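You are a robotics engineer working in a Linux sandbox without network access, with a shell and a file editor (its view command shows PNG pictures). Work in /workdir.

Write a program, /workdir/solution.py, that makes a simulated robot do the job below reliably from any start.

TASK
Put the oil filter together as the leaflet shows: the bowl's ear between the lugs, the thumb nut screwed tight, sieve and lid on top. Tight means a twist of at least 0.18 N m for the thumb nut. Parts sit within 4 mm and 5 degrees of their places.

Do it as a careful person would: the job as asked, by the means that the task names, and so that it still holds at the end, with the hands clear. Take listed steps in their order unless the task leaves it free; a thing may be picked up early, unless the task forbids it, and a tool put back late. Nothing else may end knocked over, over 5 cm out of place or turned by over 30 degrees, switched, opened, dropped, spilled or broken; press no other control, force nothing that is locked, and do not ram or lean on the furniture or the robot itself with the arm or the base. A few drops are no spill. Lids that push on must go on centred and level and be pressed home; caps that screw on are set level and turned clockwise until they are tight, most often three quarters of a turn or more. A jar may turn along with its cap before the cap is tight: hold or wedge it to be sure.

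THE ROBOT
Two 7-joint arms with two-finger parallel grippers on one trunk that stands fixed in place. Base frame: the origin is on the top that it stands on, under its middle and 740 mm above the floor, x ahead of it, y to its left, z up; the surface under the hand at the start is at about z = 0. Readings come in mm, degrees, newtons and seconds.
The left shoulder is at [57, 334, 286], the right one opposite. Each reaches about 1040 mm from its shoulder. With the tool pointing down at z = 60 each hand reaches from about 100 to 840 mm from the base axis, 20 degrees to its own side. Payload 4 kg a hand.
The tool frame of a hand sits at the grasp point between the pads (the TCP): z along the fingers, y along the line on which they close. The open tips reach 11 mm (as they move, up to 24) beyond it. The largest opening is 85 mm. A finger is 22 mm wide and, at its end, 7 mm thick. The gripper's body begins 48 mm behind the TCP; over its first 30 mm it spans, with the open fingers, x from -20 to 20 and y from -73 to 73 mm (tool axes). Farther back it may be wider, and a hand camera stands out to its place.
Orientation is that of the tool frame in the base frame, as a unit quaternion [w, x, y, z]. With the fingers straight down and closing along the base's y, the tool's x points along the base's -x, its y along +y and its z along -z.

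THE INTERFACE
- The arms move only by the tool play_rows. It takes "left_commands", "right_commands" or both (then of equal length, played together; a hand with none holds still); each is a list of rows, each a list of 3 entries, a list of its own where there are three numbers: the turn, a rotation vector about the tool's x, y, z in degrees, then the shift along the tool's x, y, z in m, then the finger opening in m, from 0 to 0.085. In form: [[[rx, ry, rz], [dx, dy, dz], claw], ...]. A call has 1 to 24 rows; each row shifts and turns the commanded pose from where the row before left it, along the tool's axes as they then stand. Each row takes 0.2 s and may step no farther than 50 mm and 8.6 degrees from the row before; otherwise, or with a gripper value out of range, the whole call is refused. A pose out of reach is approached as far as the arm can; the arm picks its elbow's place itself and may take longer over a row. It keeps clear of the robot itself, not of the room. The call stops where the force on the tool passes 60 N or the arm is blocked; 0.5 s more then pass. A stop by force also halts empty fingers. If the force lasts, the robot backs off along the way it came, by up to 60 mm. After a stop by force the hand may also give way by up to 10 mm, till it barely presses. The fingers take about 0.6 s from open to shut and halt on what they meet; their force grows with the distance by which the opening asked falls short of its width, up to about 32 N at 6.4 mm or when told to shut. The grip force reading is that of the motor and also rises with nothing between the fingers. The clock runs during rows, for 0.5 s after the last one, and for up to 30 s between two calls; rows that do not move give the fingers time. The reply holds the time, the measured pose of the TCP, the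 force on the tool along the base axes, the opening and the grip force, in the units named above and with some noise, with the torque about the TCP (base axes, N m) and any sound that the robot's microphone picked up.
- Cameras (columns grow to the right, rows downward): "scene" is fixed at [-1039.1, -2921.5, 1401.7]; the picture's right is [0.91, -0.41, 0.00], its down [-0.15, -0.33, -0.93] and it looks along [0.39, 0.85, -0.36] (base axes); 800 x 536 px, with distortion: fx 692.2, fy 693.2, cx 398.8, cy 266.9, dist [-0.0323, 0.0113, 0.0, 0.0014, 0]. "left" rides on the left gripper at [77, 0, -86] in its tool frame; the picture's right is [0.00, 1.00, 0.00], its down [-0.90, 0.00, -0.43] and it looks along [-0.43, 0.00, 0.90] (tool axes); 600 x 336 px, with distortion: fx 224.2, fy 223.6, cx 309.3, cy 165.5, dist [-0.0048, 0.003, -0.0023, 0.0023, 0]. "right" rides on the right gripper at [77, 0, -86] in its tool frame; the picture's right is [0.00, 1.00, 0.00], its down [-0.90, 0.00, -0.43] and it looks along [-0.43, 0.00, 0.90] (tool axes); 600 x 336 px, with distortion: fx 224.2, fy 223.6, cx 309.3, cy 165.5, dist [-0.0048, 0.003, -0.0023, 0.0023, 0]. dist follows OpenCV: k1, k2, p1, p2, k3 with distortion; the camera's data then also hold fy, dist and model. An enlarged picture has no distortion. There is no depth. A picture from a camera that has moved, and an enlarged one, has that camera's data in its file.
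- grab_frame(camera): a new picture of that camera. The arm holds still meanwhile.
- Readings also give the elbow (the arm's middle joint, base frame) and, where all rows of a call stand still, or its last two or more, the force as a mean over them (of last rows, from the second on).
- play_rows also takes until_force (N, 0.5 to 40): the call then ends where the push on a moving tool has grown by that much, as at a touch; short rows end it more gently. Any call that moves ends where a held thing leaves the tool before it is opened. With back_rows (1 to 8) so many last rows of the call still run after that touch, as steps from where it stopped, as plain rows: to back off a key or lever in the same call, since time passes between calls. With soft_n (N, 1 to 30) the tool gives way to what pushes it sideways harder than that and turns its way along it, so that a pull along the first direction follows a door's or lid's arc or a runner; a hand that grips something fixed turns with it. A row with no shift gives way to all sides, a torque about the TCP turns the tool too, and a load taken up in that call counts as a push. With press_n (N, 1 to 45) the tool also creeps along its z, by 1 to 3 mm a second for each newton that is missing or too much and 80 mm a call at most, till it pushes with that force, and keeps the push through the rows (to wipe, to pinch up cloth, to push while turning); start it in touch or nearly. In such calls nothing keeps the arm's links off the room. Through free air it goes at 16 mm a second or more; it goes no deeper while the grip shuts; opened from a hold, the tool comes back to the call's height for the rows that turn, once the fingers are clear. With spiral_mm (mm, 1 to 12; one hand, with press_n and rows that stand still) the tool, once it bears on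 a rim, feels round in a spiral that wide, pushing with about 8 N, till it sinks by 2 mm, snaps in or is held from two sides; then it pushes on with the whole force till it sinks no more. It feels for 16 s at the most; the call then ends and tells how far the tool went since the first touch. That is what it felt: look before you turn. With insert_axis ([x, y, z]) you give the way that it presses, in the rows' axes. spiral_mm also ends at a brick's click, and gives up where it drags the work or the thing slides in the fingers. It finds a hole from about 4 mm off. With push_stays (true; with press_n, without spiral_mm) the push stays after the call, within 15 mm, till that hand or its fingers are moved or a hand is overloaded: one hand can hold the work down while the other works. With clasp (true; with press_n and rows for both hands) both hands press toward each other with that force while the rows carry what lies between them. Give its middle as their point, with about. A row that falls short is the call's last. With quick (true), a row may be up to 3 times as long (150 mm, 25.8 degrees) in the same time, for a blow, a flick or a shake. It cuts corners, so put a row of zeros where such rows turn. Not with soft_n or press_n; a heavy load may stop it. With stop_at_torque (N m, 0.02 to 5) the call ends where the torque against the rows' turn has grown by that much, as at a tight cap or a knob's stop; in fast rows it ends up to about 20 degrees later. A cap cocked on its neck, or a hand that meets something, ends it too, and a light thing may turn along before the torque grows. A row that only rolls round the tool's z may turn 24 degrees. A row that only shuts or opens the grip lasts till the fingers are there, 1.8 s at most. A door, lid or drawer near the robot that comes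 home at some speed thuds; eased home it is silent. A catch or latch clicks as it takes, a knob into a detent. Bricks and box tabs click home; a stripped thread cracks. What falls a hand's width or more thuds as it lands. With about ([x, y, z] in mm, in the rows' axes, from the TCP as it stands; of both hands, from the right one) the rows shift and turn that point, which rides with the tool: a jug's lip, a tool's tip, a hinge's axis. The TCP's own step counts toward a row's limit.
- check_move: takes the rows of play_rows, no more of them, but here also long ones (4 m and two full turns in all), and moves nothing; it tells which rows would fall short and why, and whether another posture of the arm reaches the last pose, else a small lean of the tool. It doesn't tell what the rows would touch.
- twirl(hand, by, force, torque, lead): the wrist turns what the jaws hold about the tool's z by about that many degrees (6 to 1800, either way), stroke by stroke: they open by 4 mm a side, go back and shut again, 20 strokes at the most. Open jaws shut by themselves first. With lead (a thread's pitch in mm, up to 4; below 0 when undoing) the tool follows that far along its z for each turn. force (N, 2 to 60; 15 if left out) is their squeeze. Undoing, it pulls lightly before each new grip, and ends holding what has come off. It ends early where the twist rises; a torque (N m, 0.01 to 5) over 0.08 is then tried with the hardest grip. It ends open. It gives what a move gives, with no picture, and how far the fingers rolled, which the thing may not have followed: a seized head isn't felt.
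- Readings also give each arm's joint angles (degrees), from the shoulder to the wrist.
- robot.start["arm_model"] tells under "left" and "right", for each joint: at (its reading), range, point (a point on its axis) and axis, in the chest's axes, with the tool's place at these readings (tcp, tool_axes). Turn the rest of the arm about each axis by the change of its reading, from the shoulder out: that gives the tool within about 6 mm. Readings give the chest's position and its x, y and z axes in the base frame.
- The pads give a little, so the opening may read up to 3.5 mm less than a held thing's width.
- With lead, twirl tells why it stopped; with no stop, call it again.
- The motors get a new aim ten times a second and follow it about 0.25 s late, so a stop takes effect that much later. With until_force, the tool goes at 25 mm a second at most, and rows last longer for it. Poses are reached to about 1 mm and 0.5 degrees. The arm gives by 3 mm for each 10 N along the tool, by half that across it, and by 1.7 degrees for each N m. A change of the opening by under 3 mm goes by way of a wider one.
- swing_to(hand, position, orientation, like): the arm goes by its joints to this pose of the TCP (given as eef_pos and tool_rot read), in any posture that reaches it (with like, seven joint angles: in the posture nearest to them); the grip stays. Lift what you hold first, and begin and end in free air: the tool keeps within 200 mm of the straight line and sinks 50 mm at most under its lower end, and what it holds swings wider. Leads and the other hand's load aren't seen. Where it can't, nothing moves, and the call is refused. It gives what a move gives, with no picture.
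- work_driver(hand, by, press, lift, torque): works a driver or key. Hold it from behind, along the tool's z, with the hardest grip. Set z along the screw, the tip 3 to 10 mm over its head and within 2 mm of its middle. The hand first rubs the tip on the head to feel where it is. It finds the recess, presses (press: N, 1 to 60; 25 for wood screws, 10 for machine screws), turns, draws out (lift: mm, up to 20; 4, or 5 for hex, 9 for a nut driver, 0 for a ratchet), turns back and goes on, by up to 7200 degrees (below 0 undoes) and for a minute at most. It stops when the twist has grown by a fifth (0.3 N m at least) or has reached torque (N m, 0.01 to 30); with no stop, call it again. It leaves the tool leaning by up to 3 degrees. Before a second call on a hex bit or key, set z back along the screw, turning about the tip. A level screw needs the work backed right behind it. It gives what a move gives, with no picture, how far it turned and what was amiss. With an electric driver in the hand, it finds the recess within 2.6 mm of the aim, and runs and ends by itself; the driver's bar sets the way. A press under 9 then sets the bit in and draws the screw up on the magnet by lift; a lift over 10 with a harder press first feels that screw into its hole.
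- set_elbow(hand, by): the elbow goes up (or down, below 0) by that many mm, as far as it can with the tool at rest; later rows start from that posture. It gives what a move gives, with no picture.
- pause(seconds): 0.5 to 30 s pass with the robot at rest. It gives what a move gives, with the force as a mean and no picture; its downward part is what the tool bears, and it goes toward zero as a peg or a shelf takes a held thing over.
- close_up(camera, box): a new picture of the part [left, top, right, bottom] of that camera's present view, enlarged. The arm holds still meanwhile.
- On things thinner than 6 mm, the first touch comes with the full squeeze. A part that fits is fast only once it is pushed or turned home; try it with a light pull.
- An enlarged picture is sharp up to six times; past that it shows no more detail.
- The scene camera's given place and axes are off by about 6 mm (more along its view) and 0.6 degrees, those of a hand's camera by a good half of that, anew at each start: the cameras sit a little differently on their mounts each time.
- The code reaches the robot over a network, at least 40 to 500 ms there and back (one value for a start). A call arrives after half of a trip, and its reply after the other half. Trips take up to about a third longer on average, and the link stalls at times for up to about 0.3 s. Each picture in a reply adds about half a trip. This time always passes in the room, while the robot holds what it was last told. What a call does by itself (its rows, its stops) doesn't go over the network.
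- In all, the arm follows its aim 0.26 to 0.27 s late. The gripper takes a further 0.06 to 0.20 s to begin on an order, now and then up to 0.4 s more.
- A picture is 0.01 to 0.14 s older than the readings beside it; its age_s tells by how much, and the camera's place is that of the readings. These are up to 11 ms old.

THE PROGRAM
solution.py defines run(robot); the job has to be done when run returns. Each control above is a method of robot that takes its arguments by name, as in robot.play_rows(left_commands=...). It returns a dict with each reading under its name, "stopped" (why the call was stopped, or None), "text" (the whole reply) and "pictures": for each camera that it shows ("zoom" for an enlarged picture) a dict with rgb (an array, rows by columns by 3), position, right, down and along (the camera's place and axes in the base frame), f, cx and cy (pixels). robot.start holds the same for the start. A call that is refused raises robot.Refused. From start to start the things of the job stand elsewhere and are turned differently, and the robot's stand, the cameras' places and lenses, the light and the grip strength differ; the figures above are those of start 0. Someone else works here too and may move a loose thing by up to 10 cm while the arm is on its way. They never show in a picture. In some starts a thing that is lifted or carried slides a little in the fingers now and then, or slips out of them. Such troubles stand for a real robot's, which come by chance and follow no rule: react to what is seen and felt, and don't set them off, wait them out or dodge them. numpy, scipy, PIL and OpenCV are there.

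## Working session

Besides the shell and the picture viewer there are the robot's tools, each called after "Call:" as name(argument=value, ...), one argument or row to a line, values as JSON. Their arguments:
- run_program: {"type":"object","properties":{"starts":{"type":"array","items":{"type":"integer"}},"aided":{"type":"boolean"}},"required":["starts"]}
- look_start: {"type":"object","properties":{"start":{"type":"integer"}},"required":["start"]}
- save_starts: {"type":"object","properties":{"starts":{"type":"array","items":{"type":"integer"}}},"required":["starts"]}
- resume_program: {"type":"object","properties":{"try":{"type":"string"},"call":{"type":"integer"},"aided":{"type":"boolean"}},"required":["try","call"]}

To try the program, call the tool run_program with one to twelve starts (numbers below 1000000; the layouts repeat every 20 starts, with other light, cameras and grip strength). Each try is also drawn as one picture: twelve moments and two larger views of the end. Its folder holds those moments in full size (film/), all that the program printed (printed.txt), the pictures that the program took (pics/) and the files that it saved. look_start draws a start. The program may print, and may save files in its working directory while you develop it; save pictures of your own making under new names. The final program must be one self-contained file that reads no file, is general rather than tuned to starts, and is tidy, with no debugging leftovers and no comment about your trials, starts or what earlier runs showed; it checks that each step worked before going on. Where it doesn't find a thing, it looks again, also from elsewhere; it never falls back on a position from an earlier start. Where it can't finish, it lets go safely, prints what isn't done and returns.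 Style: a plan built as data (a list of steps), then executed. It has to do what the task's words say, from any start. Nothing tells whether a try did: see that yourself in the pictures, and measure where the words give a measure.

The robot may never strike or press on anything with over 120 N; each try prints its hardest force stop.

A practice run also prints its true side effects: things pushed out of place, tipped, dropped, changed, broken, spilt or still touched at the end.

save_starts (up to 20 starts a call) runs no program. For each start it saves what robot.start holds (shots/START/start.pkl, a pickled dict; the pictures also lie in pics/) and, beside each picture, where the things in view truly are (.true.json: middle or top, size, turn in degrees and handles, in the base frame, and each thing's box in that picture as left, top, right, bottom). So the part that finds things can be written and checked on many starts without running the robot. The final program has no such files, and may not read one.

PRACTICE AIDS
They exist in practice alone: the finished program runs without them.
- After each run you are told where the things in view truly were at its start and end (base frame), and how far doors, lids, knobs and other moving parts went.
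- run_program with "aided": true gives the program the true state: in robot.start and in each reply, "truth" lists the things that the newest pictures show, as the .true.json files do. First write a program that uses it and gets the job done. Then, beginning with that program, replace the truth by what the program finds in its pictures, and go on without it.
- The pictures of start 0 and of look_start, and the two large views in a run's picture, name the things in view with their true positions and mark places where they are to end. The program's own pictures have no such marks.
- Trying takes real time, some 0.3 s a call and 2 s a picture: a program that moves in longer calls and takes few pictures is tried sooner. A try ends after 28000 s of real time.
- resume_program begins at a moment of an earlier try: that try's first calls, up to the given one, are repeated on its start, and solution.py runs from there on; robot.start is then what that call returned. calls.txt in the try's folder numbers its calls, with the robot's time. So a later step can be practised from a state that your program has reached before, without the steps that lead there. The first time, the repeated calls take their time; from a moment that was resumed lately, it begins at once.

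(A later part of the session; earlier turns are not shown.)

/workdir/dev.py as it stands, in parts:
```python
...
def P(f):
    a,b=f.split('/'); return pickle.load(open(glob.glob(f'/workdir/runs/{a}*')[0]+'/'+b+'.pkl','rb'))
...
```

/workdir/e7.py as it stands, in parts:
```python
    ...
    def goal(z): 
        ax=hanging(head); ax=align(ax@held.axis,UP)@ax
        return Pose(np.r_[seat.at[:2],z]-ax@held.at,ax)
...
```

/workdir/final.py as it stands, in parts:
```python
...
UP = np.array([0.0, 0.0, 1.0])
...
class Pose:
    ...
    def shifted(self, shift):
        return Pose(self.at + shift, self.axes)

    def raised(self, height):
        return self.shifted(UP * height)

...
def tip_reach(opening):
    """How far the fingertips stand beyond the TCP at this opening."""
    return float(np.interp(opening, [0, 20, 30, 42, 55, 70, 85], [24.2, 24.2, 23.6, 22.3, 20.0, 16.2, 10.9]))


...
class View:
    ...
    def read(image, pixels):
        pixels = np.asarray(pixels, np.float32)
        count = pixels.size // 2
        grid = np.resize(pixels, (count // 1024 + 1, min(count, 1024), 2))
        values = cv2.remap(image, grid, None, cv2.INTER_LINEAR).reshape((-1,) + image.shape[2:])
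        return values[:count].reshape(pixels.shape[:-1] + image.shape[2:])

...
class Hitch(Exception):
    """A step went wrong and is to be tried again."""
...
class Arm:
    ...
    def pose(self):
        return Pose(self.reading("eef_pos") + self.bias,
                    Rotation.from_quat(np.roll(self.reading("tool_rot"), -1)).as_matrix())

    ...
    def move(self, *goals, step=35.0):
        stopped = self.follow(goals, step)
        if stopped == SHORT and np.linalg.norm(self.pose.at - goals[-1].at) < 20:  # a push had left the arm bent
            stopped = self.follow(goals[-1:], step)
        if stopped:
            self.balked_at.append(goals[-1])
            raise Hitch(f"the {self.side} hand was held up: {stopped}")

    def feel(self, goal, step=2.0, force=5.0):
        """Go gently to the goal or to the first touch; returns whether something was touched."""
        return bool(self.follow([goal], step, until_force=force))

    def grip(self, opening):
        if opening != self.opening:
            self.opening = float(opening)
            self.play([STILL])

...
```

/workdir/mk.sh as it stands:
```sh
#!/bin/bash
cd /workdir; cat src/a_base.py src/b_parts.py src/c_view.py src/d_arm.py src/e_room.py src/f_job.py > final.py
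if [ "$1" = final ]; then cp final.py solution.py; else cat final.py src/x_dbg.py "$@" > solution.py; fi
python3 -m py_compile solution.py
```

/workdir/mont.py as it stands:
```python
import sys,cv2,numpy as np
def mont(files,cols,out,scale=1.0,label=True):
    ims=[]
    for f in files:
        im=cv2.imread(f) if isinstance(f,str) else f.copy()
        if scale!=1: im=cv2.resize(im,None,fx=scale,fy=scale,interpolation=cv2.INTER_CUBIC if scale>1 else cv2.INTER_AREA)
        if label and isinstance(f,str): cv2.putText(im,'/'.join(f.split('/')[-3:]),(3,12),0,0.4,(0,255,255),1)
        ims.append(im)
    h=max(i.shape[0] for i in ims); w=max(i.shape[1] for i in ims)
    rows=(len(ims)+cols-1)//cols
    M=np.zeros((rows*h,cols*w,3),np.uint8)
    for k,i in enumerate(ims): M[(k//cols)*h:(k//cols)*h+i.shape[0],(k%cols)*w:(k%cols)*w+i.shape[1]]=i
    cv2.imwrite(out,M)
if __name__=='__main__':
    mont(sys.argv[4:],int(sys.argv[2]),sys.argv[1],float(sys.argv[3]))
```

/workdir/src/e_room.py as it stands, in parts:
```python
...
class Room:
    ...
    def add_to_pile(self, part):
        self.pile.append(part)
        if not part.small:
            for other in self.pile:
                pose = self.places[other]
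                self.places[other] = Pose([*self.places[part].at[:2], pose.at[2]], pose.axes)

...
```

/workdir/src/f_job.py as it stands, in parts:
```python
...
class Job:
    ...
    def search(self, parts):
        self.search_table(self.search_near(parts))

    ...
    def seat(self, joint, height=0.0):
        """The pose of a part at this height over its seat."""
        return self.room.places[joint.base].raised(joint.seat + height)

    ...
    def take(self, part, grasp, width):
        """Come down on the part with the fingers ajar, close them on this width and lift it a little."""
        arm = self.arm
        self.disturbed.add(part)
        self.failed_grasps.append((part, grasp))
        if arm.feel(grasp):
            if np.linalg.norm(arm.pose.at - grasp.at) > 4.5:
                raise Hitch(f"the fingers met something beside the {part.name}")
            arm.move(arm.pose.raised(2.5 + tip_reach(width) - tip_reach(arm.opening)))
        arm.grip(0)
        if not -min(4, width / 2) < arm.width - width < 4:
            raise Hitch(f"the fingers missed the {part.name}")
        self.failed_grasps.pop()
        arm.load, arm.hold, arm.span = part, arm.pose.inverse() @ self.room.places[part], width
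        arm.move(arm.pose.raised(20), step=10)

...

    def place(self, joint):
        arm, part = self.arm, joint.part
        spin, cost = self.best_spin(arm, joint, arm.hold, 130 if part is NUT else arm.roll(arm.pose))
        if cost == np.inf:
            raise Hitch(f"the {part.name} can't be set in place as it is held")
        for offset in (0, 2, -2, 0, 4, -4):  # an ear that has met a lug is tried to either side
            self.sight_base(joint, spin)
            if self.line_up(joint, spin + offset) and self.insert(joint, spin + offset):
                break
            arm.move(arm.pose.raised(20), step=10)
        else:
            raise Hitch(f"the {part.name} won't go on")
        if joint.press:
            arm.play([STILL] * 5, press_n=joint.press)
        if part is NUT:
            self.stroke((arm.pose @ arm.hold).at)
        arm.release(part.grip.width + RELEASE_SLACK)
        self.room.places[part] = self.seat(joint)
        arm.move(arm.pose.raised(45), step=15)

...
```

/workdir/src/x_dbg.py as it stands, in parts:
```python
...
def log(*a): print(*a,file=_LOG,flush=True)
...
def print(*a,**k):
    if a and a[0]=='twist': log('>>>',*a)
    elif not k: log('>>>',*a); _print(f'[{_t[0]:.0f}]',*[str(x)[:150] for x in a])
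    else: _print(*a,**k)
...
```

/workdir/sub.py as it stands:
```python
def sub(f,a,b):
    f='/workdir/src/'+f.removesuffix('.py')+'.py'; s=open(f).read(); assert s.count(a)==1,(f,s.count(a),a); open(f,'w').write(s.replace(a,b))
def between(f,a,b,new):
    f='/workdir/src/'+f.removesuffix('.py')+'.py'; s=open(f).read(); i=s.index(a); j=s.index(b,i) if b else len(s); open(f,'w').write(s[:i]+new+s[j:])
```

```bash
cd /workdir && for r in 196 198 202; do n=$(grep -n "fingers missed" runs/031_start$r/log.txt | cut -d: -f1); echo == $r; sed -n $((n-10)),$((n+22))p runs/031_start$r/log.txt | grep -v "miss \|close_up" | cut -c1-150; done
```

```text
== 196
      fit thumb nut [ 496.4  -110.83    8.39] tilt 0.6 spin 15.03 sup 0.97 seen 0.99 
      fit thumb nut [ 496.24 -110.85    8.34] tilt 0.0 spin 15.00 sup 0.96 seen 1.00 
  #179 r play 1  t=421.1 [ 496.9 -110.3   96.5] roll -12 lean 0.1 w 43.5 F [ 0.8 -0.2  1.3] T [0.   0.01 0.02] J [ 24  38  -4  94   3  48 -14] dE 15  
  #180 r play 2  t=422.3 [ 496.2 -110.9   60.4] roll -12 lean 0.1 w 43.5 F [ 0.  -0.9 -0.5] T [-0.01  0.   -0.01] J [ 24  42  -3  96   3  43 -14] dE 1
  #181 r play 13 {'until_force': 5.0} t=425.6 [ 495.9 -110.1   33.9] roll -12 lean 0.1 w 43.5 F [-0.2  1.4  0.4] T [0.   0.02 0.01] J [ 24  44  -3  97
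  #182 r play 1  t=427.0 [ 495.5 -109.8   33.9] roll -12 lean 0.4 w 0.0 F [-0.5 -0.5  0.4] T [ 0.    0.01 -0.01] J [ 25  44  -3  98   4  38 -15] dE 15
>>> start the thumb nut on the stud: the fingers missed the thumb nut
let_go
  #183 r play 1  t=428.2 [ 495.5 -109.7   34. ] roll -12 lean 0.4 w 7.9 F [ 0.2  0.2 -0.1] T [ 0.03 -0.02  0.04] J [ 25  44  -3  98   4  38 -15] dE 15
  #184 r play 9  t=430.7 [ 495.9 -108.9  153.9] roll -12 lean 0.3 w 7.9 F [-0.3  0.6 -0.1] T [-0.01  0.    0.03] J [ 24  33  -4  91   3  56 -14] dE 16
recover thumb nut
  #185 r play 1  t=432.6 [ 495.8 -109.1  154.4] roll -12 lean 0.2 w 85.3 F [ 0.  -0.2 -0.9] T [-0.02  0.03  0.03] J [ 24  33  -4  91   3  56 -14] dE 1
  #186 r play 11  t=435.5 [455.9 -84.6 284.5] roll -65 lean 15.1 w 85.3 F [ 0.   0.  -0.3] T [0.02 0.01 0.03] J [ 48  19  10  89  12  67 -77] dE 14  
  #187 r grab_frame
examine thumb nut 
  #188 r play 11  t=439.6 [453.6 -22.4 137.2] roll -122 lean 0.2 w 85.3 F [-0.3 -0.3  0.8] T [ 0.02 -0.01 -0.02] J [  47   36   15   90  -10   55 -113
  #190 r play 13  t=443.6 [436.4 -36.6 138.4] roll -47 lean 0.3 w 85.3 F [ 0.1  0.  -0.3] T [-0.01 -0.02  0.03] J [ 35  33  -4  94   3  53 -49] dE 20 
  #192 r play 15  t=447.9 [453.1 -57.9 137.7] roll 47 lean 0.3 w 85.3 F [-0.5 -1.1 -0.8] T [-0.02  0.04  0.02] J [ 17  36 -28  94  20  54  30] dE 81  
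      anyfit thumb nut 3 [456.4 -41.2  16.9] tilt 1 true None 36s
   -> recover False
pick thumb nut
== 198
      fit crumb sieve [442.91 380.07   7.45] tilt 0.1 spin -0.00 sup 0.86 seen 0.92 
      fit crumb sieve [442.94 380.12   7.52] tilt 0.0 spin -0.00 sup 0.85 seen 0.92 
  #293 l play 1  t=658.1 [429.1 431.6 105. ] roll 0 lean 0.3 w 15.5 F [ 0.3 -0.3  0.3] T [-0.01  0.    0.01] J [-12  27   5 115  -4  39   4] dE 3  
  #294 l play 2  t=659.2 [428.4 435.6  66.8] roll -1 lean 0.4 w 15.7 F [-0.2 -0.4  0.1] T [ 0.03  0.   -0.01] J [-13  31   4 118  -4  31   5] dE 4  
  #295 l play 10 {'until_force': 5.0} t=661.9 [426.1 433.5  44. ] roll -1 lean 0.4 w 15.7 F [-0.2  0.6  0. ] T [-0.01  0.   -0.02] J [-14  34   3 118 
  #296 l play 1  t=663.0 [426.6 433.6  44.5] roll -1 lean 0.2 w 9.6 F [ 0.1 -0.8  0.2] T [ 0.06 -0.07  0.05] J [-14  34   4 118  -4  28   5] dE 7  
>>> set the sieve on the bowl: the fingers missed the crumb sieve
let_go
  #297 l play 1  t=664.1 [426.4 433.5  44.4] roll -1 lean 0.2 w 17.7 F [-0.2 -0.4  0.1] T [-0.01 -0.02 -0.04] J [-14  34   4 118  -4  28   5] dE 7  
  #298 l play 8  t=666.4 [427.7 432.2 154.4] roll -1 lean 0.2 w 17.7 F [ 0.3 -0.5  0. ] T [-0.01  0.    0.  ] J [-12  21   5 112  -2  47   3] dE 4  
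recover crumb sieve
  #299 l play 1  t=667.9 [427.6 432.6 154.6] roll -1 lean 0.2 w 85.2 F [-0.4 -0.6  0.5] T [-0.03  0.   -0.01] J [-12  21   5 112  -2  48   4] dE 3  
  #300 l play 13  t=671.2 [413.3 419.3 284.9] roll -67 lean 15.3 w 85.2 F [0.3 0.3 0.1] T [ 0.01 -0.02 -0.01] J [-32   7  -6 106 -16  65  85] dE 11  
  #301 l grab_frame
      fit crumb sieve [442.2  377.39   7.43] tilt 0.2 spin -0.00 sup 0.82 seen 1.00 
      fit crumb sieve [442.22 377.41   7.43] tilt 0.0 spin 0.00 sup 0.82 seen 1.00 
   -> recover False
pick crumb sieve
hover crumb sieve
study crumb sieve
  #303 l play 5  t=675.7 [410.9 417.7 201. ] roll -67 lean 14.9 w 85.2 F [ 0.4  0.8 -0.3] T [-0.01  0.02 -0.02] J [-32  13  -6 116 -17  50  90] dE 14 
      fit crumb sieve [442.35 377.46   7.4 ] tilt 0.3 spin -0.00 sup 0.84 seen 1.00 
      fit crumb sieve [442.36 377.48   7.41] tilt 0.0 spin 0.00 sup 0.84 seen 1.00 
plan_grasp crumb sieve 
== 202
      fit oil pot lid [344.    24.73   7.74] tilt 0.2 spin 0.00 sup 0.91 seen 1.00 
      fit oil pot lid [344.02  24.72   7.86] tilt 0.0 spin -0.00 sup 0.91 seen 1.00 
  #307 l play 1  t=745.7 [345.   25.8 115.8] roll 2 lean 0.3 w 39.2 F [-0.9  0.   0.3] T [-0.01 -0.01 -0.01] J [ 20  35 -40 107  30  48 -30] dE 118  
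  #308 l play 2  t=746.9 [342.9  23.9  78.9] roll 2 lean 0.0 w 39.2 F [ 0.   0.3 -0.3] T [0.03 0.   0.01] J [ 23  39 -36 109  33  43 -33] dE 115  
  #309 l play 12 {'until_force': 5.0} t=750.2 [346.2  25.6  54.3] roll 1 lean 0.1 w 39.2 F [-0.2 -0.4  0.4] T [ 0.01 -0.03  0.  ] J [ 23  42 -35 110  
  #310 l play 1  t=751.6 [346.2  25.7  54.3] roll 1 lean 0.1 w 0.1 F [-0.3 -0.1  0.3] T [ 0.02  0.03 -0.02] J [ 23  42 -35 110  36  40 -35] dE 118  
>>> put the lid on: the fingers missed the oil pot lid
let_go
  #311 l play 1  t=753.1 [346.2  25.7  54.3] roll 1 lean 0.1 w 8.1 F [0.5 0.1 0. ] T [0.03 0.04 0.01] J [ 23  42 -35 110  36  40 -35] dE 118  
  #312 l play 7  t=755.4 [346.   25.3 154.8] roll 2 lean 0.0 w 8.1 F [-0.5  0.2 -0.3] T [0. 0. 0.] J [ 18  32 -42 104  26  54 -26] dE 115  
recover oil pot lid
  #313 l play 1  t=757.1 [346.2  25.2 154.5] roll 2 lean 0.1 w 85.3 F [-0.4 -0.3  0.6] T [-0.01  0.01 -0.01] J [ 18  32 -42 104  26  54 -26] dE 115  
  #314 l set_ 0 {'hand': 'left', 'by': 300} t=758.8 [346.2  25.2 154.6] roll 2 lean 0.1 w 85.3 F [ 0.4 -0.6  0.5] T [0.02 0.   0.02] J [ 28  28 -27 10
        text ['left hand out of reach, approached as far as the arm can: row 1', 'head pan, tilt: [28.1, 66.0]']
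  #315 l play 13  t=762.3 [356.4  71.9 284.9] roll -66 lean 15.2 w 85.3 F [ 0.1  0.3 -0.2] T [ 0.01  0.   -0.03] J [-12  17 -53 100  -1  64  68] dE 83
  #316 l grab_frame
      fit oil pot lid [290.02  -0.85   8.08] tilt 0.3 spin 0.00 sup 0.91 seen 1.00 
      fit oil pot lid [290.03  -0.84   8.13] tilt 0.0 spin 0.00 sup 0.91 seen 1.00 
   -> recover False
pick oil pot lid
hover oil pot lid
study oil pot lid
  #318 l play 6  t=767.2 [310.7  43.9 212.5] roll -67 lean 14.8 w 85.3 F [-0.4 -0.1  0.5] T [ 0.03  0.   -0.04] J [ -3  22 -52 110   4  51  66] dE 106
      fit oil pot lid [290.51  -0.48   7.95] tilt 0.2 spin 0.00 sup 0.95 seen 1.00 
```

```bash
cd /workdir && cat > t_miss.py <<'E'
import re,glob,sys,numpy as np
np.set_printoptions(suppress=True,precision=2,linewidth=200,sign=' ')
def vec(s): return np.array([float(x) for x in re.search(r'\[([^\]]*)\]',s).group(1).split()])
for d in sorted(glob.glob('runs/031_*')):
    L=open(d+'/log.txt').read().split('\n'); R={'one':[],'feel':[],'long':[]}
    for a,b in zip(L,L[1:]):
        if b.strip().startswith('miss') and ' play ' in a and 'press_n' not in a:
            n=int(a.split()[3]); R['feel' if 'until' in a else 'one' if n<=1 else 'long'].append(vec(b))
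    print(d[5:],*[f'{k} {len(v)} mean {np.mean(v,0)} sd {np.std(v,0)}' for k,v in R.items()])
E
python3 t_miss.py; grep -B12 "fingers missed" runs/031_start198/log.txt | cut -c1-120
```

```text
031_start194 one 25 mean [ 0.07 -0.35  0.01] sd [ 1.    0.89  0.79] feel 17 mean [ 0.33  0.2  -0.48] sd [ 1.09  1.47  0.96] long 77 mean [-0.21  0.01 -0.3 ] sd [ 1.4   1.29  1.75]
031_start195 one 20 mean [-0.56  0.09  0.11] sd [ 0.86  0.78  0.69] feel 18 mean [-0.23 -0.08  0.3 ] sd [ 1.45  1.03  1.66] long 82 mean [ 0.14 -0.05 -0.29] sd [ 1.59  1.59  1.92]
031_start196 one 22 mean [ 0.01  0.15  0.23] sd [ 0.56  0.49  0.81] feel 19 mean [ 0.01  0.2  -0.42] sd [ 0.98  0.91  0.93] long 90 mean [-0.06 -0.08 -0.29] sd [ 0.98  1.    1.36]
031_start197 one 22 mean [ 0.04  0.18  0.15] sd [ 0.74  0.48  0.49] feel 18 mean [ 0.17 -0.09 -0.24] sd [ 0.73  0.87  0.94] long 86 mean [-0.03 -0.07 -0.15] sd [ 1.17  1.32  1.31]
031_start198 one 24 mean [-0.19  0.05  0.2 ] sd [ 0.61  0.56  0.74] feel 22 mean [-0.03 -0.13 -0.3 ] sd [ 1.02  1.26  1.58] long 99 mean [ 0.02  0.02 -0.14] sd [ 1.56  1.26  1.87]
031_start199 one 21 mean [-0.18  0.03  0.1 ] sd [ 0.81  0.51  0.58] feel 21 mean [-0.02 -0.16 -0.1 ] sd [ 0.74  1.03  0.97] long 110 mean [ 0.03  0.03 -0.22] sd [ 1.18  0.95  1.27]
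031_start200 one 23 mean [-0.07  0.09  0.29] sd [ 0.64  0.6   0.57] feel 19 mean [-0.09  0.06 -0.14] sd [ 0.68  0.91  0.58] long 88 mean [-0.16 -0.02 -0.23] sd [ 0.95  1.03  1.43]
031_start201 one 20 mean [-0.    0.11 -0.01] sd [ 0.83  0.49  0.74] feel 18 mean [-0.19  0.2  -0.39] sd [ 0.91  1.03  0.94] long 89 mean [-0.18 -0.06 -0.12] sd [ 1.04  0.97  1.54]
031_start202 one 24 mean [ 0.04 -0.1  -0.12] sd [ 0.77  0.51  0.64] feel 20 mean [ 0.23  0.21  0.01] sd [ 0.86  1.02  1.1 ] long 90 mean [-0.07 -0.04 -0.21] sd [ 1.22  0.97  1.45]
031_start203 one 18 mean [ 0.07  0.07 -0.08] sd [ 0.61  0.49  0.62] feel 17 mean [ 0.18  0.02 -0.18] sd [ 0.54  0.72  0.9 ] long 89 mean [ 0.06 -0.   -0.25] sd [ 0.76  0.64  1.16]
031_start204 one 22 mean [-0.02  0.11  0.3 ] sd [ 0.84  0.9   1.1 ] feel 18 mean [-0.32 -0.08  0.08] sd [ 1.09  0.82  1.21] long 86 mean [ 0.04  0.03 -0.2 ] sd [ 1.37  1.25  1.66]
031_start205 one 22 mean [-0.3   0.15  0.13] sd [ 0.52  0.62  0.69] feel 17 mean [ 0.37 -0.16 -0.27] sd [ 0.78  0.85  0.66] long 84 mean [-0.11 -0.02 -0.18] sd [ 1.    1.08  1.33]
   -> left [428.18 434.16  47.06] roll -1 lean 0 1.2s
  #291 l play 7  t=654.7 [428.9 431.4 104.5] roll 0 lean 0.3 w 85.2 F [-0.4  0.5  0.2] T [-0.02  0.01  0.  ] J [-12  27 
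        miss [ 0.8 -2.8  1.9] [-0.1  0.2  0.4]
  #292 l close_up
      fit crumb sieve [442.91 380.07   7.45] tilt 0.1 spin -0.00 sup 0.86 seen 0.92 
      fit crumb sieve [442.94 380.12   7.52] tilt 0.0 spin -0.00 sup 0.85 seen 0.92 
  #293 l play 1  t=658.1 [429.1 431.6 105. ] roll 0 lean 0.3 w 15.5 F [ 0.3 -0.3  0.3] T [-0.01  0.    0.01] J [-12  27 
  #294 l play 2  t=659.2 [428.4 435.6  66.8] roll -1 lean 0.4 w 15.7 F [-0.2 -0.4  0.1] T [ 0.03  0.   -0.01] J [-13  31
        miss [ 0.   1.2 -0.9] [ 0.2 -0.3 -0.1]
  #295 l play 10 {'until_force': 5.0} t=661.9 [426.1 433.5  44. ] roll -1 lean 0.4 w 15.7 F [-0.2  0.6  0. ] T [-0.01  0
        miss [-2.3 -0.9 -3.2] [-0.2  0.3 -0.1]
  #296 l play 1  t=663.0 [426.6 433.6  44.5] roll -1 lean 0.2 w 9.6 F [ 0.1 -0.8  0.2] T [ 0.06 -0.07  0.05] J [-14  34 
>>> set the sieve on the bowl: the fingers missed the crumb sieve
```

```bash
cd /workdir && cp -r src src_bak5 && python3 - <<'E'
from sub import *
sub('d_arm','''    def grip(self, opening):
''','''    def home_in(self, goal, tolerance):
        """Make up for the miss that a move has left."""
        for _ in range(4):
            if np.linalg.norm(self.pose.at - goal.at) < tolerance or self.feel(goal, step=4):
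                break

    def grip(self, opening):
''')
sub('f_job','''        if arm.feel(grasp):
            if np.linalg.norm(arm.pose.at - grasp.at) > 4.5:
                raise Hitch(f"the fingers met something beside the {part.name}")
            arm.move(arm.pose.raised(2.5 + tip_reach(width) - tip_reach(arm.opening)))
''','''        if not arm.feel(grasp):
            arm.home_in(grasp, 1.8)
        elif np.linalg.norm(arm.pose.at - grasp.at) < 4.5:
            arm.move(arm.pose.raised(2.5 + tip_reach(width) - tip_reach(arm.opening)))
        else:
            raise Hitch(f"the fingers met something beside the {part.name}")
''')
sub('f_job','''    def place(self, joint):
''','''    def centre(self, joint):
        """Nudge the held part to the middle of the play that its seat leaves."""
        arm = self.arm
        miss = (self.seat(joint).at - (arm.pose @ arm.hold).at) * [1, 1, 0]
        if 0.8 < np.linalg.norm(miss) < 3.5:  # with more, the base must have moved along
            arm.home_in(arm.pose.shifted(miss + UP), 0.9)

    def place(self, joint):
''')
sub('f_job','''        if joint.press:
''','''        if not part.small:
            self.centre(joint)
        if joint.press:
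''')
E
./mk.sh
```

```text
(no output)
```

Call:
run_program(
  starts=[206,207,208,209,210,211,212,213,214,215,216,217],
)

```text
start 206: the program ran to its end; ended at 753 s after 339 calls; force stops 0; side effects: none; picture: runs/032_start206/film.png
truly, at the start (base frame, mm): oil pot middle [256.0, 260.0, 56.0], turned 178.0 degrees; strainer bowl middle [278.0, 533.0, 49.0], turned 28.0 degrees; felt disc middle [469.0, -231.0, 4.0], turned 46.0 degrees; charcoal cartridge middle [124.0, 1.0, 11.0], turned -18.0 degrees; pressure plate middle [371.0, -171.0, 12.0], turned -140.0 degrees; crumb sieve middle [431.0, 515.0, 21.0], turned -94.0 degrees; oil pot lid middle [326.0, 22.0, 27.0], turned -62.0 degrees; thumb nut middle [501.0, -48.0, 17.0], turned 26.0 degrees; oil filter leaflet middle [630.0, 234.0, 133.0], turned -90.0 degrees; beige prep board middle [365.0, -31.0, 7.0], turned -90.0 degrees; grey prep board middle [344.0, 522.0, 4.0], turned -94.0 degrees
truly, at the end (base frame, mm): oil pot middle [257.0, 260.0, 56.0], turned 178.0 degrees; strainer bowl middle [256.0, 260.0, 85.0], turned 177.0 degrees; charcoal cartridge middle [269.0, 259.0, 67.0], turned -21.0 degrees; pressure plate middle [269.0, 259.0, 84.0], turned -98.0 degrees; crumb sieve middle [270.0, 260.0, 127.0], turned -124.0 degrees; oil pot lid middle [270.0, 259.0, 152.0], turned -34.0 degrees; grey prep board middle [344.0, 521.0, 4.0], turned -94.0 degrees
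[644] The nut was tightened to 0.31 N m.
[753] The oil filter is put together.

start 207: the program ran to its end; ended at 935 s after 467 calls; force stops 0; side effects: none; picture: runs/032_start207/film.png
truly, at the start (base frame, mm): oil pot middle [370.0, 136.0, 56.0], turned -163.0 degrees; strainer bowl middle [238.0, 357.0, 49.0], turned -156.0 degrees; felt disc middle [224.0, -171.0, 12.0], turned 113.0 degrees; charcoal cartridge middle [627.0, -235.0, 11.0], turned 97.0 degrees; pressure plate middle [397.0, -176.0, 15.0], turned -178.0 degrees; crumb sieve middle [428.0, 370.0, 21.0], turned -96.0 degrees; oil pot lid middle [345.0, -76.0, 27.0], turned -90.0 degrees; thumb nut middle [504.0, -226.0, 17.0], turned 31.0 degrees; oil filter leaflet middle [630.0, 134.0, 133.0], turned -90.0 degrees; beige prep board middle [365.0, -131.0, 7.0], turned -90.0 degrees; grey prep board middle [341.0, 380.0, 4.0], turned -96.0 degrees
truly, at the end (base frame, mm): oil pot middle [371.0, 136.0, 56.0], turned -163.0 degrees; strainer bowl middle [368.0, 134.0, 85.0], turned -164.0 degrees; crumb sieve middle [380.0, 137.0, 127.0], turned -138.0 degrees; oil pot lid middle [380.0, 136.0, 152.0], turned -72.0 degrees
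[259] set the bowl in the pot, its ear between the lugs: the strainer bowl won't go on
[324] set the bowl in the pot, its ear between the lugs: the strainer bowl doesn't sit right in the fingers
[817] The nut was tightened to 0.37 N m.
[935] The oil filter is put together.

start 208: the program ran to its end; ended at 1118 s after 444 calls; force stops 0; side effects: none; picture: runs/032_start208/film.png
truly, at the start (base frame, mm): oil pot middle [227.0, 238.0, 56.0], turned -4.0 degrees; strainer bowl middle [173.0, 462.0, 49.0], turned 172.0 degrees; felt disc middle [103.0, 60.0, 12.0], turned -132.0 degrees; charcoal cartridge middle [301.0, -89.0, 19.0], turned -52.0 degrees; pressure plate middle [312.0, -233.0, 7.0], turned -34.0 degrees; crumb sieve middle [342.0, 515.0, 21.0], turned -87.0 degrees; oil pot lid middle [245.0, 24.0, 27.0], turned -90.0 degrees; thumb nut middle [406.0, -92.0, 17.0], turned -104.0 degrees; beige prep board middle [265.0, -31.0, 7.0], turned -90.0 degrees; oil filter leaflet middle [530.0, 234.0, 133.0], turned -90.0 degrees; grey prep board middle [254.0, 512.0, 4.0], turned -87.0 degrees
truly, at the end (base frame, mm): oil pot middle [227.0, 238.0, 56.0], turned -4.0 degrees; strainer bowl middle [229.0, 239.0, 85.0], turned -5.0 degrees; felt disc middle [217.0, 240.0, 52.0], turned -98.0 degrees; crumb sieve middle [216.0, 240.0, 127.0], turned 134.0 degrees; oil pot lid middle [215.0, 240.0, 152.0], turned -63.0 degrees; grey prep board middle [254.0, 511.0, 4.0], turned -87.0 degrees
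[295] set the bowl in the pot, its ear between the lugs: the strainer bowl doesn't sit right in the fingers
[345] set the bowl in the pot, its ear between the lugs: the fingers met something beside the strainer bowl
[455] set the bowl in the pot, its ear between the lugs: the strainer bowl doesn't sit right in the fingers
[982] The nut was tightened to 0.31 N m.
[1118] The oil filter is put together.

start 209: the program ran to its end; ended at 728 s after 326 calls; force stops 0; side effects: none; picture: runs/032_start209/film.png
truly, at the start (base frame, mm): oil pot middle [254.0, 234.0, 56.0], turned -96.0 degrees; strainer bowl middle [196.0, 495.0, 49.0], turned 32.0 degrees; felt disc middle [119.0, -128.0, 12.0], turned -167.0 degrees; charcoal cartridge middle [484.0, -68.0, 11.0], turned 6.0 degrees; crumb sieve middle [351.0, 489.0, 21.0], turned -90.0 degrees; oil pot lid middle [238.0, 28.0, 27.0], turned -91.0 degrees; thumb nut middle [369.0, -55.0, 17.0], turned 54.0 degrees; beige prep board middle [257.0, -27.0, 7.0], turned -91.0 degrees; oil filter leaflet middle [530.0, 234.0, 133.0], turned -90.0 degrees; grey prep board middle [263.0, 488.0, 4.0], turned -90.0 degrees
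truly, at the end (base frame, mm): oil pot middle [254.0, 235.0, 56.0], turned -97.0 degrees; strainer bowl middle [255.0, 233.0, 85.0], turned -98.0 degrees; felt disc middle [256.0, 247.0, 52.0], turned -178.0 degrees; charcoal cartridge middle [256.0, 247.0, 67.0], turned 45.0 degrees; pressure plate middle [257.0, 247.0, 84.0], turned -14.0 degrees; crumb sieve middle [258.0, 246.0, 127.0], turned -111.0 degrees; oil pot lid middle [258.0, 246.0, 152.0], turned -52.0 degrees; thumb nut middle [257.0, 247.0, 100.0], turned 168.0 degrees; grey prep board middle [263.0, 488.0, 4.0], turned -90.0 degrees
[621] The nut was tightened to 0.35 N m.
[728] The oil filter is put together.

start 210: the program ran to its end; ended at 738 s after 342 calls; force stops 0; side effects: none; picture: runs/032_start210/film.png
truly, at the start (base frame, mm): oil pot middle [301.0, 238.0, 56.0], turned 116.0 degrees; strainer bowl middle [299.0, 530.0, 49.0], turned -89.0 degrees; felt disc middle [66.0, -108.0, 4.0], turned 98.0 degrees; charcoal cartridge middle [640.0, -174.0, 11.0], turned -117.0 degrees; pressure plate middle [229.0, 58.0, 15.0], turned -175.0 degrees; crumb sieve middle [445.0, 521.0, 21.0], turned -92.0 degrees; oil pot lid middle [345.0, 24.0, 27.0], turned -90.0 degrees; thumb nut middle [496.0, -52.0, 17.0], turned 88.0 degrees; beige prep board middle [365.0, -31.0, 7.0], turned -90.0 degrees; oil filter leaflet middle [630.0, 234.0, 133.0], turned -90.0 degrees; grey prep board middle [357.0, 524.0, 4.0], turned -92.0 degrees
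truly, at the end (base frame, mm): oil pot middle [301.0, 238.0, 56.0], turned 116.0 degrees; strainer bowl middle [299.0, 240.0, 85.0], turned 114.0 degrees; pressure plate middle [304.0, 228.0, 84.0], turned -133.0 degrees; crumb sieve middle [304.0, 227.0, 127.0], turned -141.0 degrees; oil pot lid middle [305.0, 226.0, 152.0], turned -63.0 degrees; thumb nut middle [305.0, 228.0, 100.0], turned -136.0 degrees; grey prep board middle [357.0, 524.0, 4.0], turned -92.0 degrees
[612] The nut was tightened to 0.35 N m.
[631] set the sieve on the bowl: the fingers missed the crumb sieve
[738] The oil filter is put together.

start 211: the program ran to its end; ended at 884 s after 336 calls; force stops 0; side effects: none; picture: runs/032_start211/film.png
truly, at the start (base frame, mm): oil pot middle [172.0, 156.0, 56.0], turned 178.0 degrees; strainer bowl middle [262.0, 360.0, 49.0], turned 94.0 degrees; felt disc middle [198.0, -228.0, 10.0], turned 162.0 degrees; charcoal cartridge middle [329.0, 90.0, 11.0], turned 0.0 degrees; pressure plate middle [231.0, -117.0, 15.0], turned 170.0 degrees; crumb sieve middle [435.0, 372.0, 21.0], turned -86.0 degrees; oil pot lid middle [345.0, -76.0, 27.0], turned -90.0 degrees; thumb nut middle [497.0, -211.0, 17.0], turned -90.0 degrees; oil filter leaflet middle [630.0, 134.0, 133.0], turned -90.0 degrees; beige prep board middle [365.0, -131.0, 7.0], turned -90.0 degrees; grey prep board middle [348.0, 366.0, 4.0], turned -86.0 degrees
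truly, at the end (base frame, mm): oil pot middle [172.0, 156.0, 56.0], turned 177.0 degrees; strainer bowl middle [171.0, 156.0, 85.0], turned 176.0 degrees; crumb sieve middle [184.0, 156.0, 127.0], turned -162.0 degrees; oil pot lid middle [185.0, 156.0, 152.0], turned -63.0 degrees
[191] set the bowl in the pot, its ear between the lugs: the strainer bowl is no longer where it was
[729] The nut was tightened to 0.36 N m.
[883] The oil filter is put together.

start 212: the program ran to its end; ended at 1209 s after 493 calls; force stops 0; side effects: none; picture: runs/032_start212/film.png
truly, at the start (base frame, mm): oil pot middle [312.0, 162.0, 56.0], turned -15.0 degrees; strainer bowl middle [296.0, 433.0, 49.0], turned 32.0 degrees; felt disc middle [360.0, -264.0, 11.0], turned -170.0 degrees; charcoal cartridge middle [109.0, -63.0, 11.0], turned -153.0 degrees; pressure plate middle [506.0, -310.0, 7.0], turned -147.0 degrees; crumb sieve middle [450.0, 426.0, 21.0], turned -90.0 degrees; oil pot lid middle [331.0, -75.0, 27.0], turned 36.0 degrees; thumb nut middle [515.0, -196.0, 17.0], turned -14.0 degrees; oil filter leaflet middle [630.0, 134.0, 133.0], turned -90.0 degrees; beige prep board middle [365.0, -131.0, 7.0], turned -90.0 degrees; grey prep board middle [362.0, 426.0, 4.0], turned -90.0 degrees
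truly, at the end (base frame, mm): oil pot middle [312.0, 164.0, 56.0], turned -18.0 degrees; strainer bowl middle [314.0, 164.0, 85.0], turned -19.0 degrees; felt disc middle [302.0, 168.0, 52.0], turned -110.0 degrees; charcoal cartridge middle [302.0, 168.0, 67.0], turned -175.0 degrees; pressure plate middle [301.0, 169.0, 84.0], turned -103.0 degrees; crumb sieve middle [302.0, 168.0, 127.0], turned -139.0 degrees; oil pot lid middle [302.0, 168.0, 152.0], turned 64.0 degrees; grey prep board middle [362.0, 426.0, 4.0], turned -90.0 degrees
[234] set the bowl in the pot, its ear between the lugs: the strainer bowl has left the fingers
[1096] The nut was tightened to 0.31 N m.
[1209] The oil filter is put together.

start 213: the program ran to its end; ended at 657 s after 327 calls; force stops 0; side effects: none; picture: runs/032_start213/film.png
truly, at the start (base frame, mm): oil pot middle [365.0, 184.0, 56.0], turned -90.0 degrees; strainer bowl middle [247.0, 439.0, 49.0], turned -163.0 degrees; felt disc middle [416.0, -275.0, 4.0], turned -163.0 degrees; charcoal cartridge middle [462.0, -103.0, 19.0], turned 178.0 degrees; pressure plate middle [499.0, -252.0, 7.0], turned 177.0 degrees; crumb sieve middle [436.0, 452.0, 21.0], turned -96.0 degrees; oil pot lid middle [345.0, -26.0, 27.0], turned -90.0 degrees; thumb nut middle [497.0, -161.0, 17.0], turned -90.0 degrees; oil filter leaflet middle [630.0, 184.0, 133.0], turned -90.0 degrees; beige prep board middle [365.0, -81.0, 7.0], turned -90.0 degrees
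truly, at the end (base frame, mm): oil pot middle [365.0, 184.0, 56.0], turned -90.0 degrees; strainer bowl middle [365.0, 183.0, 85.0], turned -91.0 degrees; crumb sieve middle [365.0, 197.0, 127.0], turned -141.0 degrees; oil pot lid middle [364.0, 196.0, 152.0], turned -60.0 degrees; grey prep board middle [348.0, 461.0, 4.0], turned -96.0 degrees
[529] The nut was tightened to 0.34 N m.
[552] set the sieve on the bowl: the fingers met something beside the crumb sieve
[640] put the lid on: the oil pot lid isn't in its place
[657] The oil filter is put together.

start 214: the program ran to its end; ended at 855 s after 372 calls; force stops 0; side effects: none; picture: runs/032_start214/film.png
truly, at the start (base frame, mm): oil pot middle [316.0, 182.0, 56.0], turned -150.0 degrees; strainer bowl middle [285.0, 457.0, 49.0], turned 36.0 degrees; felt disc middle [312.0, -168.0, 12.0], turned 120.0 degrees; charcoal cartridge middle [123.0, -36.0, 11.0], turned 163.0 degrees; pressure plate middle [535.0, -187.0, 12.0], turned 165.0 degrees; crumb sieve middle [440.0, 462.0, 21.0], turned -86.0 degrees; oil pot lid middle [345.0, -26.0, 27.0], turned -90.0 degrees; thumb nut middle [480.0, -94.0, 17.0], turned 111.0 degrees; oil filter leaflet middle [635.0, 243.0, 133.0], turned -90.0 degrees; beige prep board middle [365.0, -81.0, 7.0], turned -90.0 degrees; grey prep board middle [352.0, 455.0, 4.0], turned -86.0 degrees
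truly, at the end (base frame, mm): oil pot middle [316.0, 182.0, 56.0], turned -151.0 degrees; strainer bowl middle [315.0, 182.0, 85.0], turned -151.0 degrees; charcoal cartridge middle [328.0, 189.0, 67.0], turned 156.0 degrees; crumb sieve middle [327.0, 188.0, 127.0], turned -131.0 degrees; oil pot lid middle [327.0, 188.0, 152.0], turned -60.0 degrees; grey prep board middle [352.0, 455.0, 4.0], turned -86.0 degrees
[182] set the bowl in the pot, its ear between the lugs: the strainer bowl has left the fingers
[429] start the thumb nut on the stud: the thumb nut has left the fingers
[749] The nut was tightened to 0.31 N m.
[854] The oil filter is put together.

start 215: the program ran to its end; ended at 755 s after 304 calls; force stops 0; side effects: none; picture: runs/032_start215/film.png
truly, at the start (base frame, mm): oil pot middle [339.0, 228.0, 56.0], turned 23.0 degrees; strainer bowl middle [290.0, 515.0, 49.0], turned 30.0 degrees; charcoal cartridge middle [213.0, 41.0, 19.0], turned 19.0 degrees; pressure plate middle [367.0, -241.0, 7.0], turned 85.0 degrees; crumb sieve middle [444.0, 502.0, 21.0], turned -92.0 degrees; oil pot lid middle [345.0, 24.0, 27.0], turned -90.0 degrees; thumb nut middle [497.0, -111.0, 17.0], turned -90.0 degrees; oil filter leaflet middle [630.0, 234.0, 133.0], turned -90.0 degrees; beige prep board middle [365.0, -31.0, 7.0], turned -90.0 degrees
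truly, at the end (base frame, mm): oil pot middle [340.0, 228.0, 56.0], turned 23.0 degrees; strainer bowl middle [342.0, 230.0, 85.0], turned 21.0 degrees; felt disc middle [329.0, 225.0, 52.0], turned 179.0 degrees; charcoal cartridge middle [329.0, 226.0, 67.0], turned 51.0 degrees; pressure plate middle [329.0, 226.0, 84.0], turned 134.0 degrees; crumb sieve middle [330.0, 226.0, 127.0], turned -145.0 degrees; oil pot lid middle [329.0, 226.0, 152.0], turned -67.0 degrees; thumb nut middle [329.0, 225.0, 100.0], turned -5.0 degrees; grey prep board middle [356.0, 505.0, 4.0], turned -92.0 degrees
[643] The nut was tightened to 0.51 N m.
[754] The oil filter is put together.

start 216: the program ran to its end; ended at 861 s after 385 calls; force stops 0; side effects: none; picture: runs/032_start216/film.png
truly, at the start (base frame, mm): oil pot middle [373.0, 241.0, 56.0], turned -175.0 degrees; strainer bowl middle [275.0, 517.0, 49.0], turned 22.0 degrees; felt disc middle [377.0, -176.0, 9.0], turned -106.0 degrees; charcoal cartridge middle [168.0, 216.0, 11.0], turned -2.0 degrees; pressure plate middle [113.0, 2.0, 7.0], turned -165.0 degrees; crumb sieve middle [426.0, 483.0, 21.0], turned -100.0 degrees; oil pot lid middle [345.0, 24.0, 27.0], turned -90.0 degrees; thumb nut middle [497.0, -111.0, 17.0], turned -90.0 degrees; oil filter leaflet middle [630.0, 234.0, 133.0], turned -90.0 degrees; beige prep board middle [365.0, -31.0, 7.0], turned -90.0 degrees; grey prep board middle [340.0, 498.0, 4.0], turned -100.0 degrees
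truly, at the end (base frame, mm): oil pot middle [374.0, 242.0, 56.0], turned -175.0 degrees; strainer bowl middle [371.0, 241.0, 85.0], turned -177.0 degrees; felt disc middle [386.0, 242.0, 52.0], turned -63.0 degrees; charcoal cartridge middle [385.0, 240.0, 67.0], turned -25.0 degrees; pressure plate middle [386.0, 241.0, 84.0], turned 114.0 degrees; crumb sieve middle [384.0, 241.0, 127.0], turned -141.0 degrees; oil pot lid middle [384.0, 241.0, 152.0], turned -54.0 degrees; thumb nut middle [385.0, 241.0, 100.0], turned 95.0 degrees; grey prep board middle [340.0, 498.0, 4.0], turned -100.0 degrees
[233] put the felt disc on the stud: the felt disc can't be set in place as it is held
[276] put the felt disc on the stud: the felt disc is no longer where it was
[755] The nut was tightened to 0.31 N m.
[861] The oil filter is put together.

start 217: the program ran to its end; ended at 817 s after 398 calls; force stops 0; side effects: none; picture: runs/032_start217/film.png
truly, at the start (base frame, mm): oil pot middle [364.0, 254.0, 56.0], turned -160.0 degrees; strainer bowl middle [274.0, 500.0, 49.0], turned 36.0 degrees; felt disc middle [214.0, -207.0, 4.0], turned 107.0 degrees; charcoal cartridge middle [459.0, 82.0, 19.0], turned 43.0 degrees; pressure plate middle [597.0, -96.0, 7.0], turned -157.0 degrees; crumb sieve middle [429.0, 504.0, 21.0], turned -86.0 degrees; oil pot lid middle [333.0, 11.0, 27.0], turned -91.0 degrees; thumb nut middle [479.0, -47.0, 17.0], turned -144.0 degrees; beige prep board middle [352.0, -44.0, 7.0], turned -91.0 degrees; oil filter leaflet middle [630.0, 234.0, 133.0], turned -90.0 degrees; grey prep board middle [341.0, 498.0, 4.0], turned -86.0 degrees
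truly, at the end (base frame, mm): oil pot middle [364.0, 254.0, 56.0], turned -160.0 degrees; strainer bowl middle [363.0, 253.0, 85.0], turned -162.0 degrees; crumb sieve middle [378.0, 258.0, 127.0], turned -126.0 degrees; oil pot lid middle [378.0, 256.0, 152.0], turned -54.0 degrees; grey prep board middle [341.0, 498.0, 4.0], turned -86.0 degrees
[368] start the thumb nut on the stud: the thumb nut has left the fingers
[662] The nut was tightened to 0.32 N m.
[736] put the lid on: the oil pot lid has left the fingers
[764] put the lid on: the oil pot lid has left the fingers
[817] The oil filter is put together.
```

```bash
cd /workdir && cat fv.py; cat dev.py; for r in 207 209 215 217; do echo == $r; grep -A9 "^sight_base crumb\|^sight_base oil pot lid" runs/032_start$r/log.txt | grep "sight_base\|close_up\|fit" | cut -c1-110; done
```

```text
# fv.py RUN n n ... : pictures with the fits drawn in
exec(open('/workdir/dev.py').read())
def fits(run):
    f=open(glob.glob(f'/workdir/runs/{run}*')[0]+'/fits.pkl','rb'); o=[]
    while True:
        try: o.append(pickle.load(f))
        except EOFError: return o
if __name__=='__main__':
    run=sys.argv[1]; F=fits(run); ims=[]
    for n in map(int,sys.argv[2:]):
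        v=V(f'{run}/p{n:03d}'); im=v.rgb[...,::-1].copy(); last={}
        for f in F:
            if f[0]==n: last[f[1]]=f
        for k,f in enumerate(last.values()):
            v.free=f[10]; draw(v,np.vstack(BYNAME[f[1]].edges),Pose(f[6],f[7]),im,[(0,255,0),(0,0,255)][k%2]); cv2.putText(im,f'{f[1]} {f[8]:.2f}',(3,30+14*k),0,0.45,(0,255,255),1)
        cv2.putText(im,f'{run}/{n}',(3,14),0,0.5,(0,255,255),1); ims.append(im)
    mont(ims,2 if len(ims)<=4 else 3,'v/a.png',1.4 if len(ims)<=4 else 1)
import pickle,time,glob,sys,json,os
for f in ('a_base','b_parts','c_view'): exec(open(f'/workdir/src/{f}.py').read())
from mont import mont
MR=np.array([-0.02,0.35,-4.22,0.16,-0.19,-0.84]); ML=np.array([-1.2,-2.13,0.76,0.21,0.04,0.17])
def P(f):
    a,b=f.split('/'); return pickle.load(open(glob.glob(f'/workdir/runs/{a}*')[0]+'/'+b+'.pkl','rb'))
def V(f,m=None,w=85):
    p=P(f); v=View(p,p['mount'] if m is None else m,p.get('width',w)); v.p=p; return v
def draw(v,edges,pose,im=None,col=(0,255,0)):
    if im is None:
        im=v.rgb[...,::-1].copy(); cs,_=cv2.findContours(v.free,cv2.RETR_LIST,cv2.CHAIN_APPROX_SIMPLE); cv2.drawContours(im,cs,-1,(255,0,0),1)
    px=v.project(pose.place(edges[:,:3])); ok=unhidden(v,edges,pose)&v.sees(px)
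    for u,w in px[ok]: im[int(round(w)),int(round(u))]=col
    return im
def show(f): return f'{f.pose.at.round(2)} tilt {f.pose.tilt:.1f} spin {f.pose.spin:.2f} sup {f.support:.2f} seen {f.seen:.2f}'
def pics(run,nums,cols=2,out='v/a.png',scale=1.0):
    ims=[]
    for n in nums:
        im=np.ascontiguousarray(P(f'{run}/p{n:03d}')['rgb'][...,::-1]); cv2.putText(im,f'{run}/{n}',(3,14),0,0.5,(0,255,255),1); ims.append(im)
    mont(ims,cols,out,scale)
np.set_printoptions(suppress=True,precision=2,linewidth=170)
BYNAME={p.name:p for p in PARTS}
def true_pose(t):
    p=BYNAME[t['name']]; c=np.array(t['centre'],float); y=t['yaw']
    if p is POT: c=c-12.2*level(y)-UP*56
    elif p is BOWL: c=c-13.5*level(y)-UP*41
    else: c=c-UP*p.height/2
    return Pose(c,turn([0,0,y]))
def dataset():
    M=pickle.load(open('/workdir/mounts.pkl','rb'))
    for d in sorted(glob.glob('/workdir/runs/015_*')):
        idx,T=pickle.load(open(d+'/idx.pkl','rb')); r=d.split('/')[-1]
        def get(n,cal=True,r=r):
            p=P(f'{r}/p{n:03d}'); return V(f'{r}/p{n:03d}',M[r,p['side']] if cal else np.zeros(6))
        yield r,idx,T,get
== 207
sight_base crumb sieve 
  #421 l close_up
      fit crumb sieve [317.98  17.17 145.76] tilt 0.4 spin -27.30 sup 0.82 seen 0.56 
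  #422 l close_up
      fit strainer bowl [382.55 138.68  42.67] tilt 0.4 spin -162.57 sup 0.67 seen 0.89 
      fit strainer bowl [382.18 138.38  42.84] tilt 0.0 spin -162.57 sup 0.65 seen 0.89 
sight_base oil pot lid 
  #450 r close_up
      fit oil pot lid [501.2   76.29 158.81] tilt 0.3 spin 62.36 sup 0.88 seen 0.70 
  #451 r close_up
      fit crumb sieve [382.5  136.21 114.95] tilt 0.4 spin -162.57 sup 0.86 seen 0.74 
      fit crumb sieve [383.2  136.08 115.61] tilt 0.0 spin -162.57 sup 0.82 seen 0.73 
== 209
sight_base crumb sieve 
  #285 l close_up
      fit crumb sieve [272.86 379.86 145.85] tilt 0.4 spin -6.45 sup 0.88 seen 0.57 
  #286 l close_up
      fit strainer bowl [256.94 247.56  44.09] tilt 0.2 spin -96.30 sup 0.75 seen 0.86 
      fit strainer bowl [256.74 247.29  43.87] tilt 0.0 spin -96.30 sup 0.74 seen 0.86 
sight_base oil pot lid 
  #309 l close_up
      fit oil pot lid [208.07 121.91 162.71] tilt 0.3 spin -21.53 sup 0.86 seen 0.74 
  #310 l close_up
      fit crumb sieve [257.66 246.69 113.75] tilt 0.2 spin -96.30 sup 0.81 seen 0.79 
      fit crumb sieve [257.64 246.77 113.64] tilt 0.0 spin -96.30 sup 0.80 seen 0.79 
== 215
sight_base crumb sieve 
  #268 l close_up
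      fit crumb sieve [408.61 333.3  145.7 ] tilt 0.7 spin -36.55 sup 0.88 seen 0.58 
  #269 l close_up
      fit strainer bowl [328.82 225.57  44.24] tilt 0.4 spin 23.15 sup 0.81 seen 0.88 
      fit strainer bowl [327.97 225.52  43.74] tilt 0.0 spin 23.15 sup 0.78 seen 0.88 
sight_base oil pot lid 
  #291 l close_up
      fit oil pot lid [277.77 100.23 163.15] tilt 0.3 spin -21.92 sup 0.87 seen 0.75 
  #292 l close_up
      fit crumb sieve [328.22 225.28 114.08] tilt 0.2 spin 23.15 sup 0.86 seen 0.81 
      fit crumb sieve [328.2  225.6  113.79] tilt 0.0 spin 23.15 sup 0.83 seen 0.81 
== 217
sight_base crumb sieve 
  #324 l close_up
      fit crumb sieve [432.67 381.54 147.54] tilt 0.7 spin -24.67 sup 0.82 seen 0.58 
  #325 l close_up
      fit strainer bowl [376.36 258.84  42.97] tilt 0.3 spin -159.64 sup 0.79 seen 0.86 
      fit strainer bowl [375.93 258.83  42.74] tilt 0.0 spin -159.64 sup 0.77 seen 0.86 
sight_base oil pot lid 
sight_base oil pot lid 
sight_base oil pot lid 
  #384 l close_up
      fit oil pot lid [355.6  124.02 160.74] tilt 0.6 spin -10.03 sup 0.84 seen 0.70 
  #385 l close_up
      fit crumb sieve [377.43 258.11 111.65] tilt 0.3 spin -159.64 sup 0.80 seen 0.83 
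      fit crumb sieve [377.34 258.44 111.31] tilt 0.0 spin -159.64 sup 0.78 seen 0.83 
```

```bash
cd /workdir && grep -A8 "^sits oil pot lid" runs/032_start207/log.txt | cut -c1-130; python3 - <<'E'
exec(open('dev.py').read())
ims=[]
import re
L=open('runs/032_start207/log.txt').read()
n=int(re.findall(r'#(\d+) . close_up',L)[-1])
for f in ['032_start207/p422','032_start207/p451','032_start209/p286','032_start209/p310',f'032_start207/p{n}','032_start217/p385']:
    ims.append(np.ascontiguousarray(P(f)['rgb'][...,::-1]))
mont(ims,2,'v/a.png',1.2)
E
```

```text
sits oil pot lid
study oil pot lid
  #463 r play 1  t=923.4 [380.2 136.5 218.6] roll 7 lean 0.8 w 84.9 F [ 0.5  0.1 -0.8] T [-0.01  0.02  0.  ] J [ 48  40 -16  66  1
  #464 r play 8  t=925.6 [352.2  93.4 335.8] roll 0 lean 15.3 w 84.9 F [-0.4  0.4  0.3] T [ 0.   -0.01 -0.03] J [ 43  18 -17  82  
        miss [-0.2 -1.5  0.8] [ 0.2 -0.2 -0. ]
  #465 r close_up
      fit oil pot lid [379.91 134.81 132.88] tilt 0.4 spin -162.57 sup 0.89 seen 1.00 
      fit oil pot lid [379.91 134.8  132.9 ] tilt 0.0 spin -162.57 sup 0.90 seen 1.00 
   -> sits True
```

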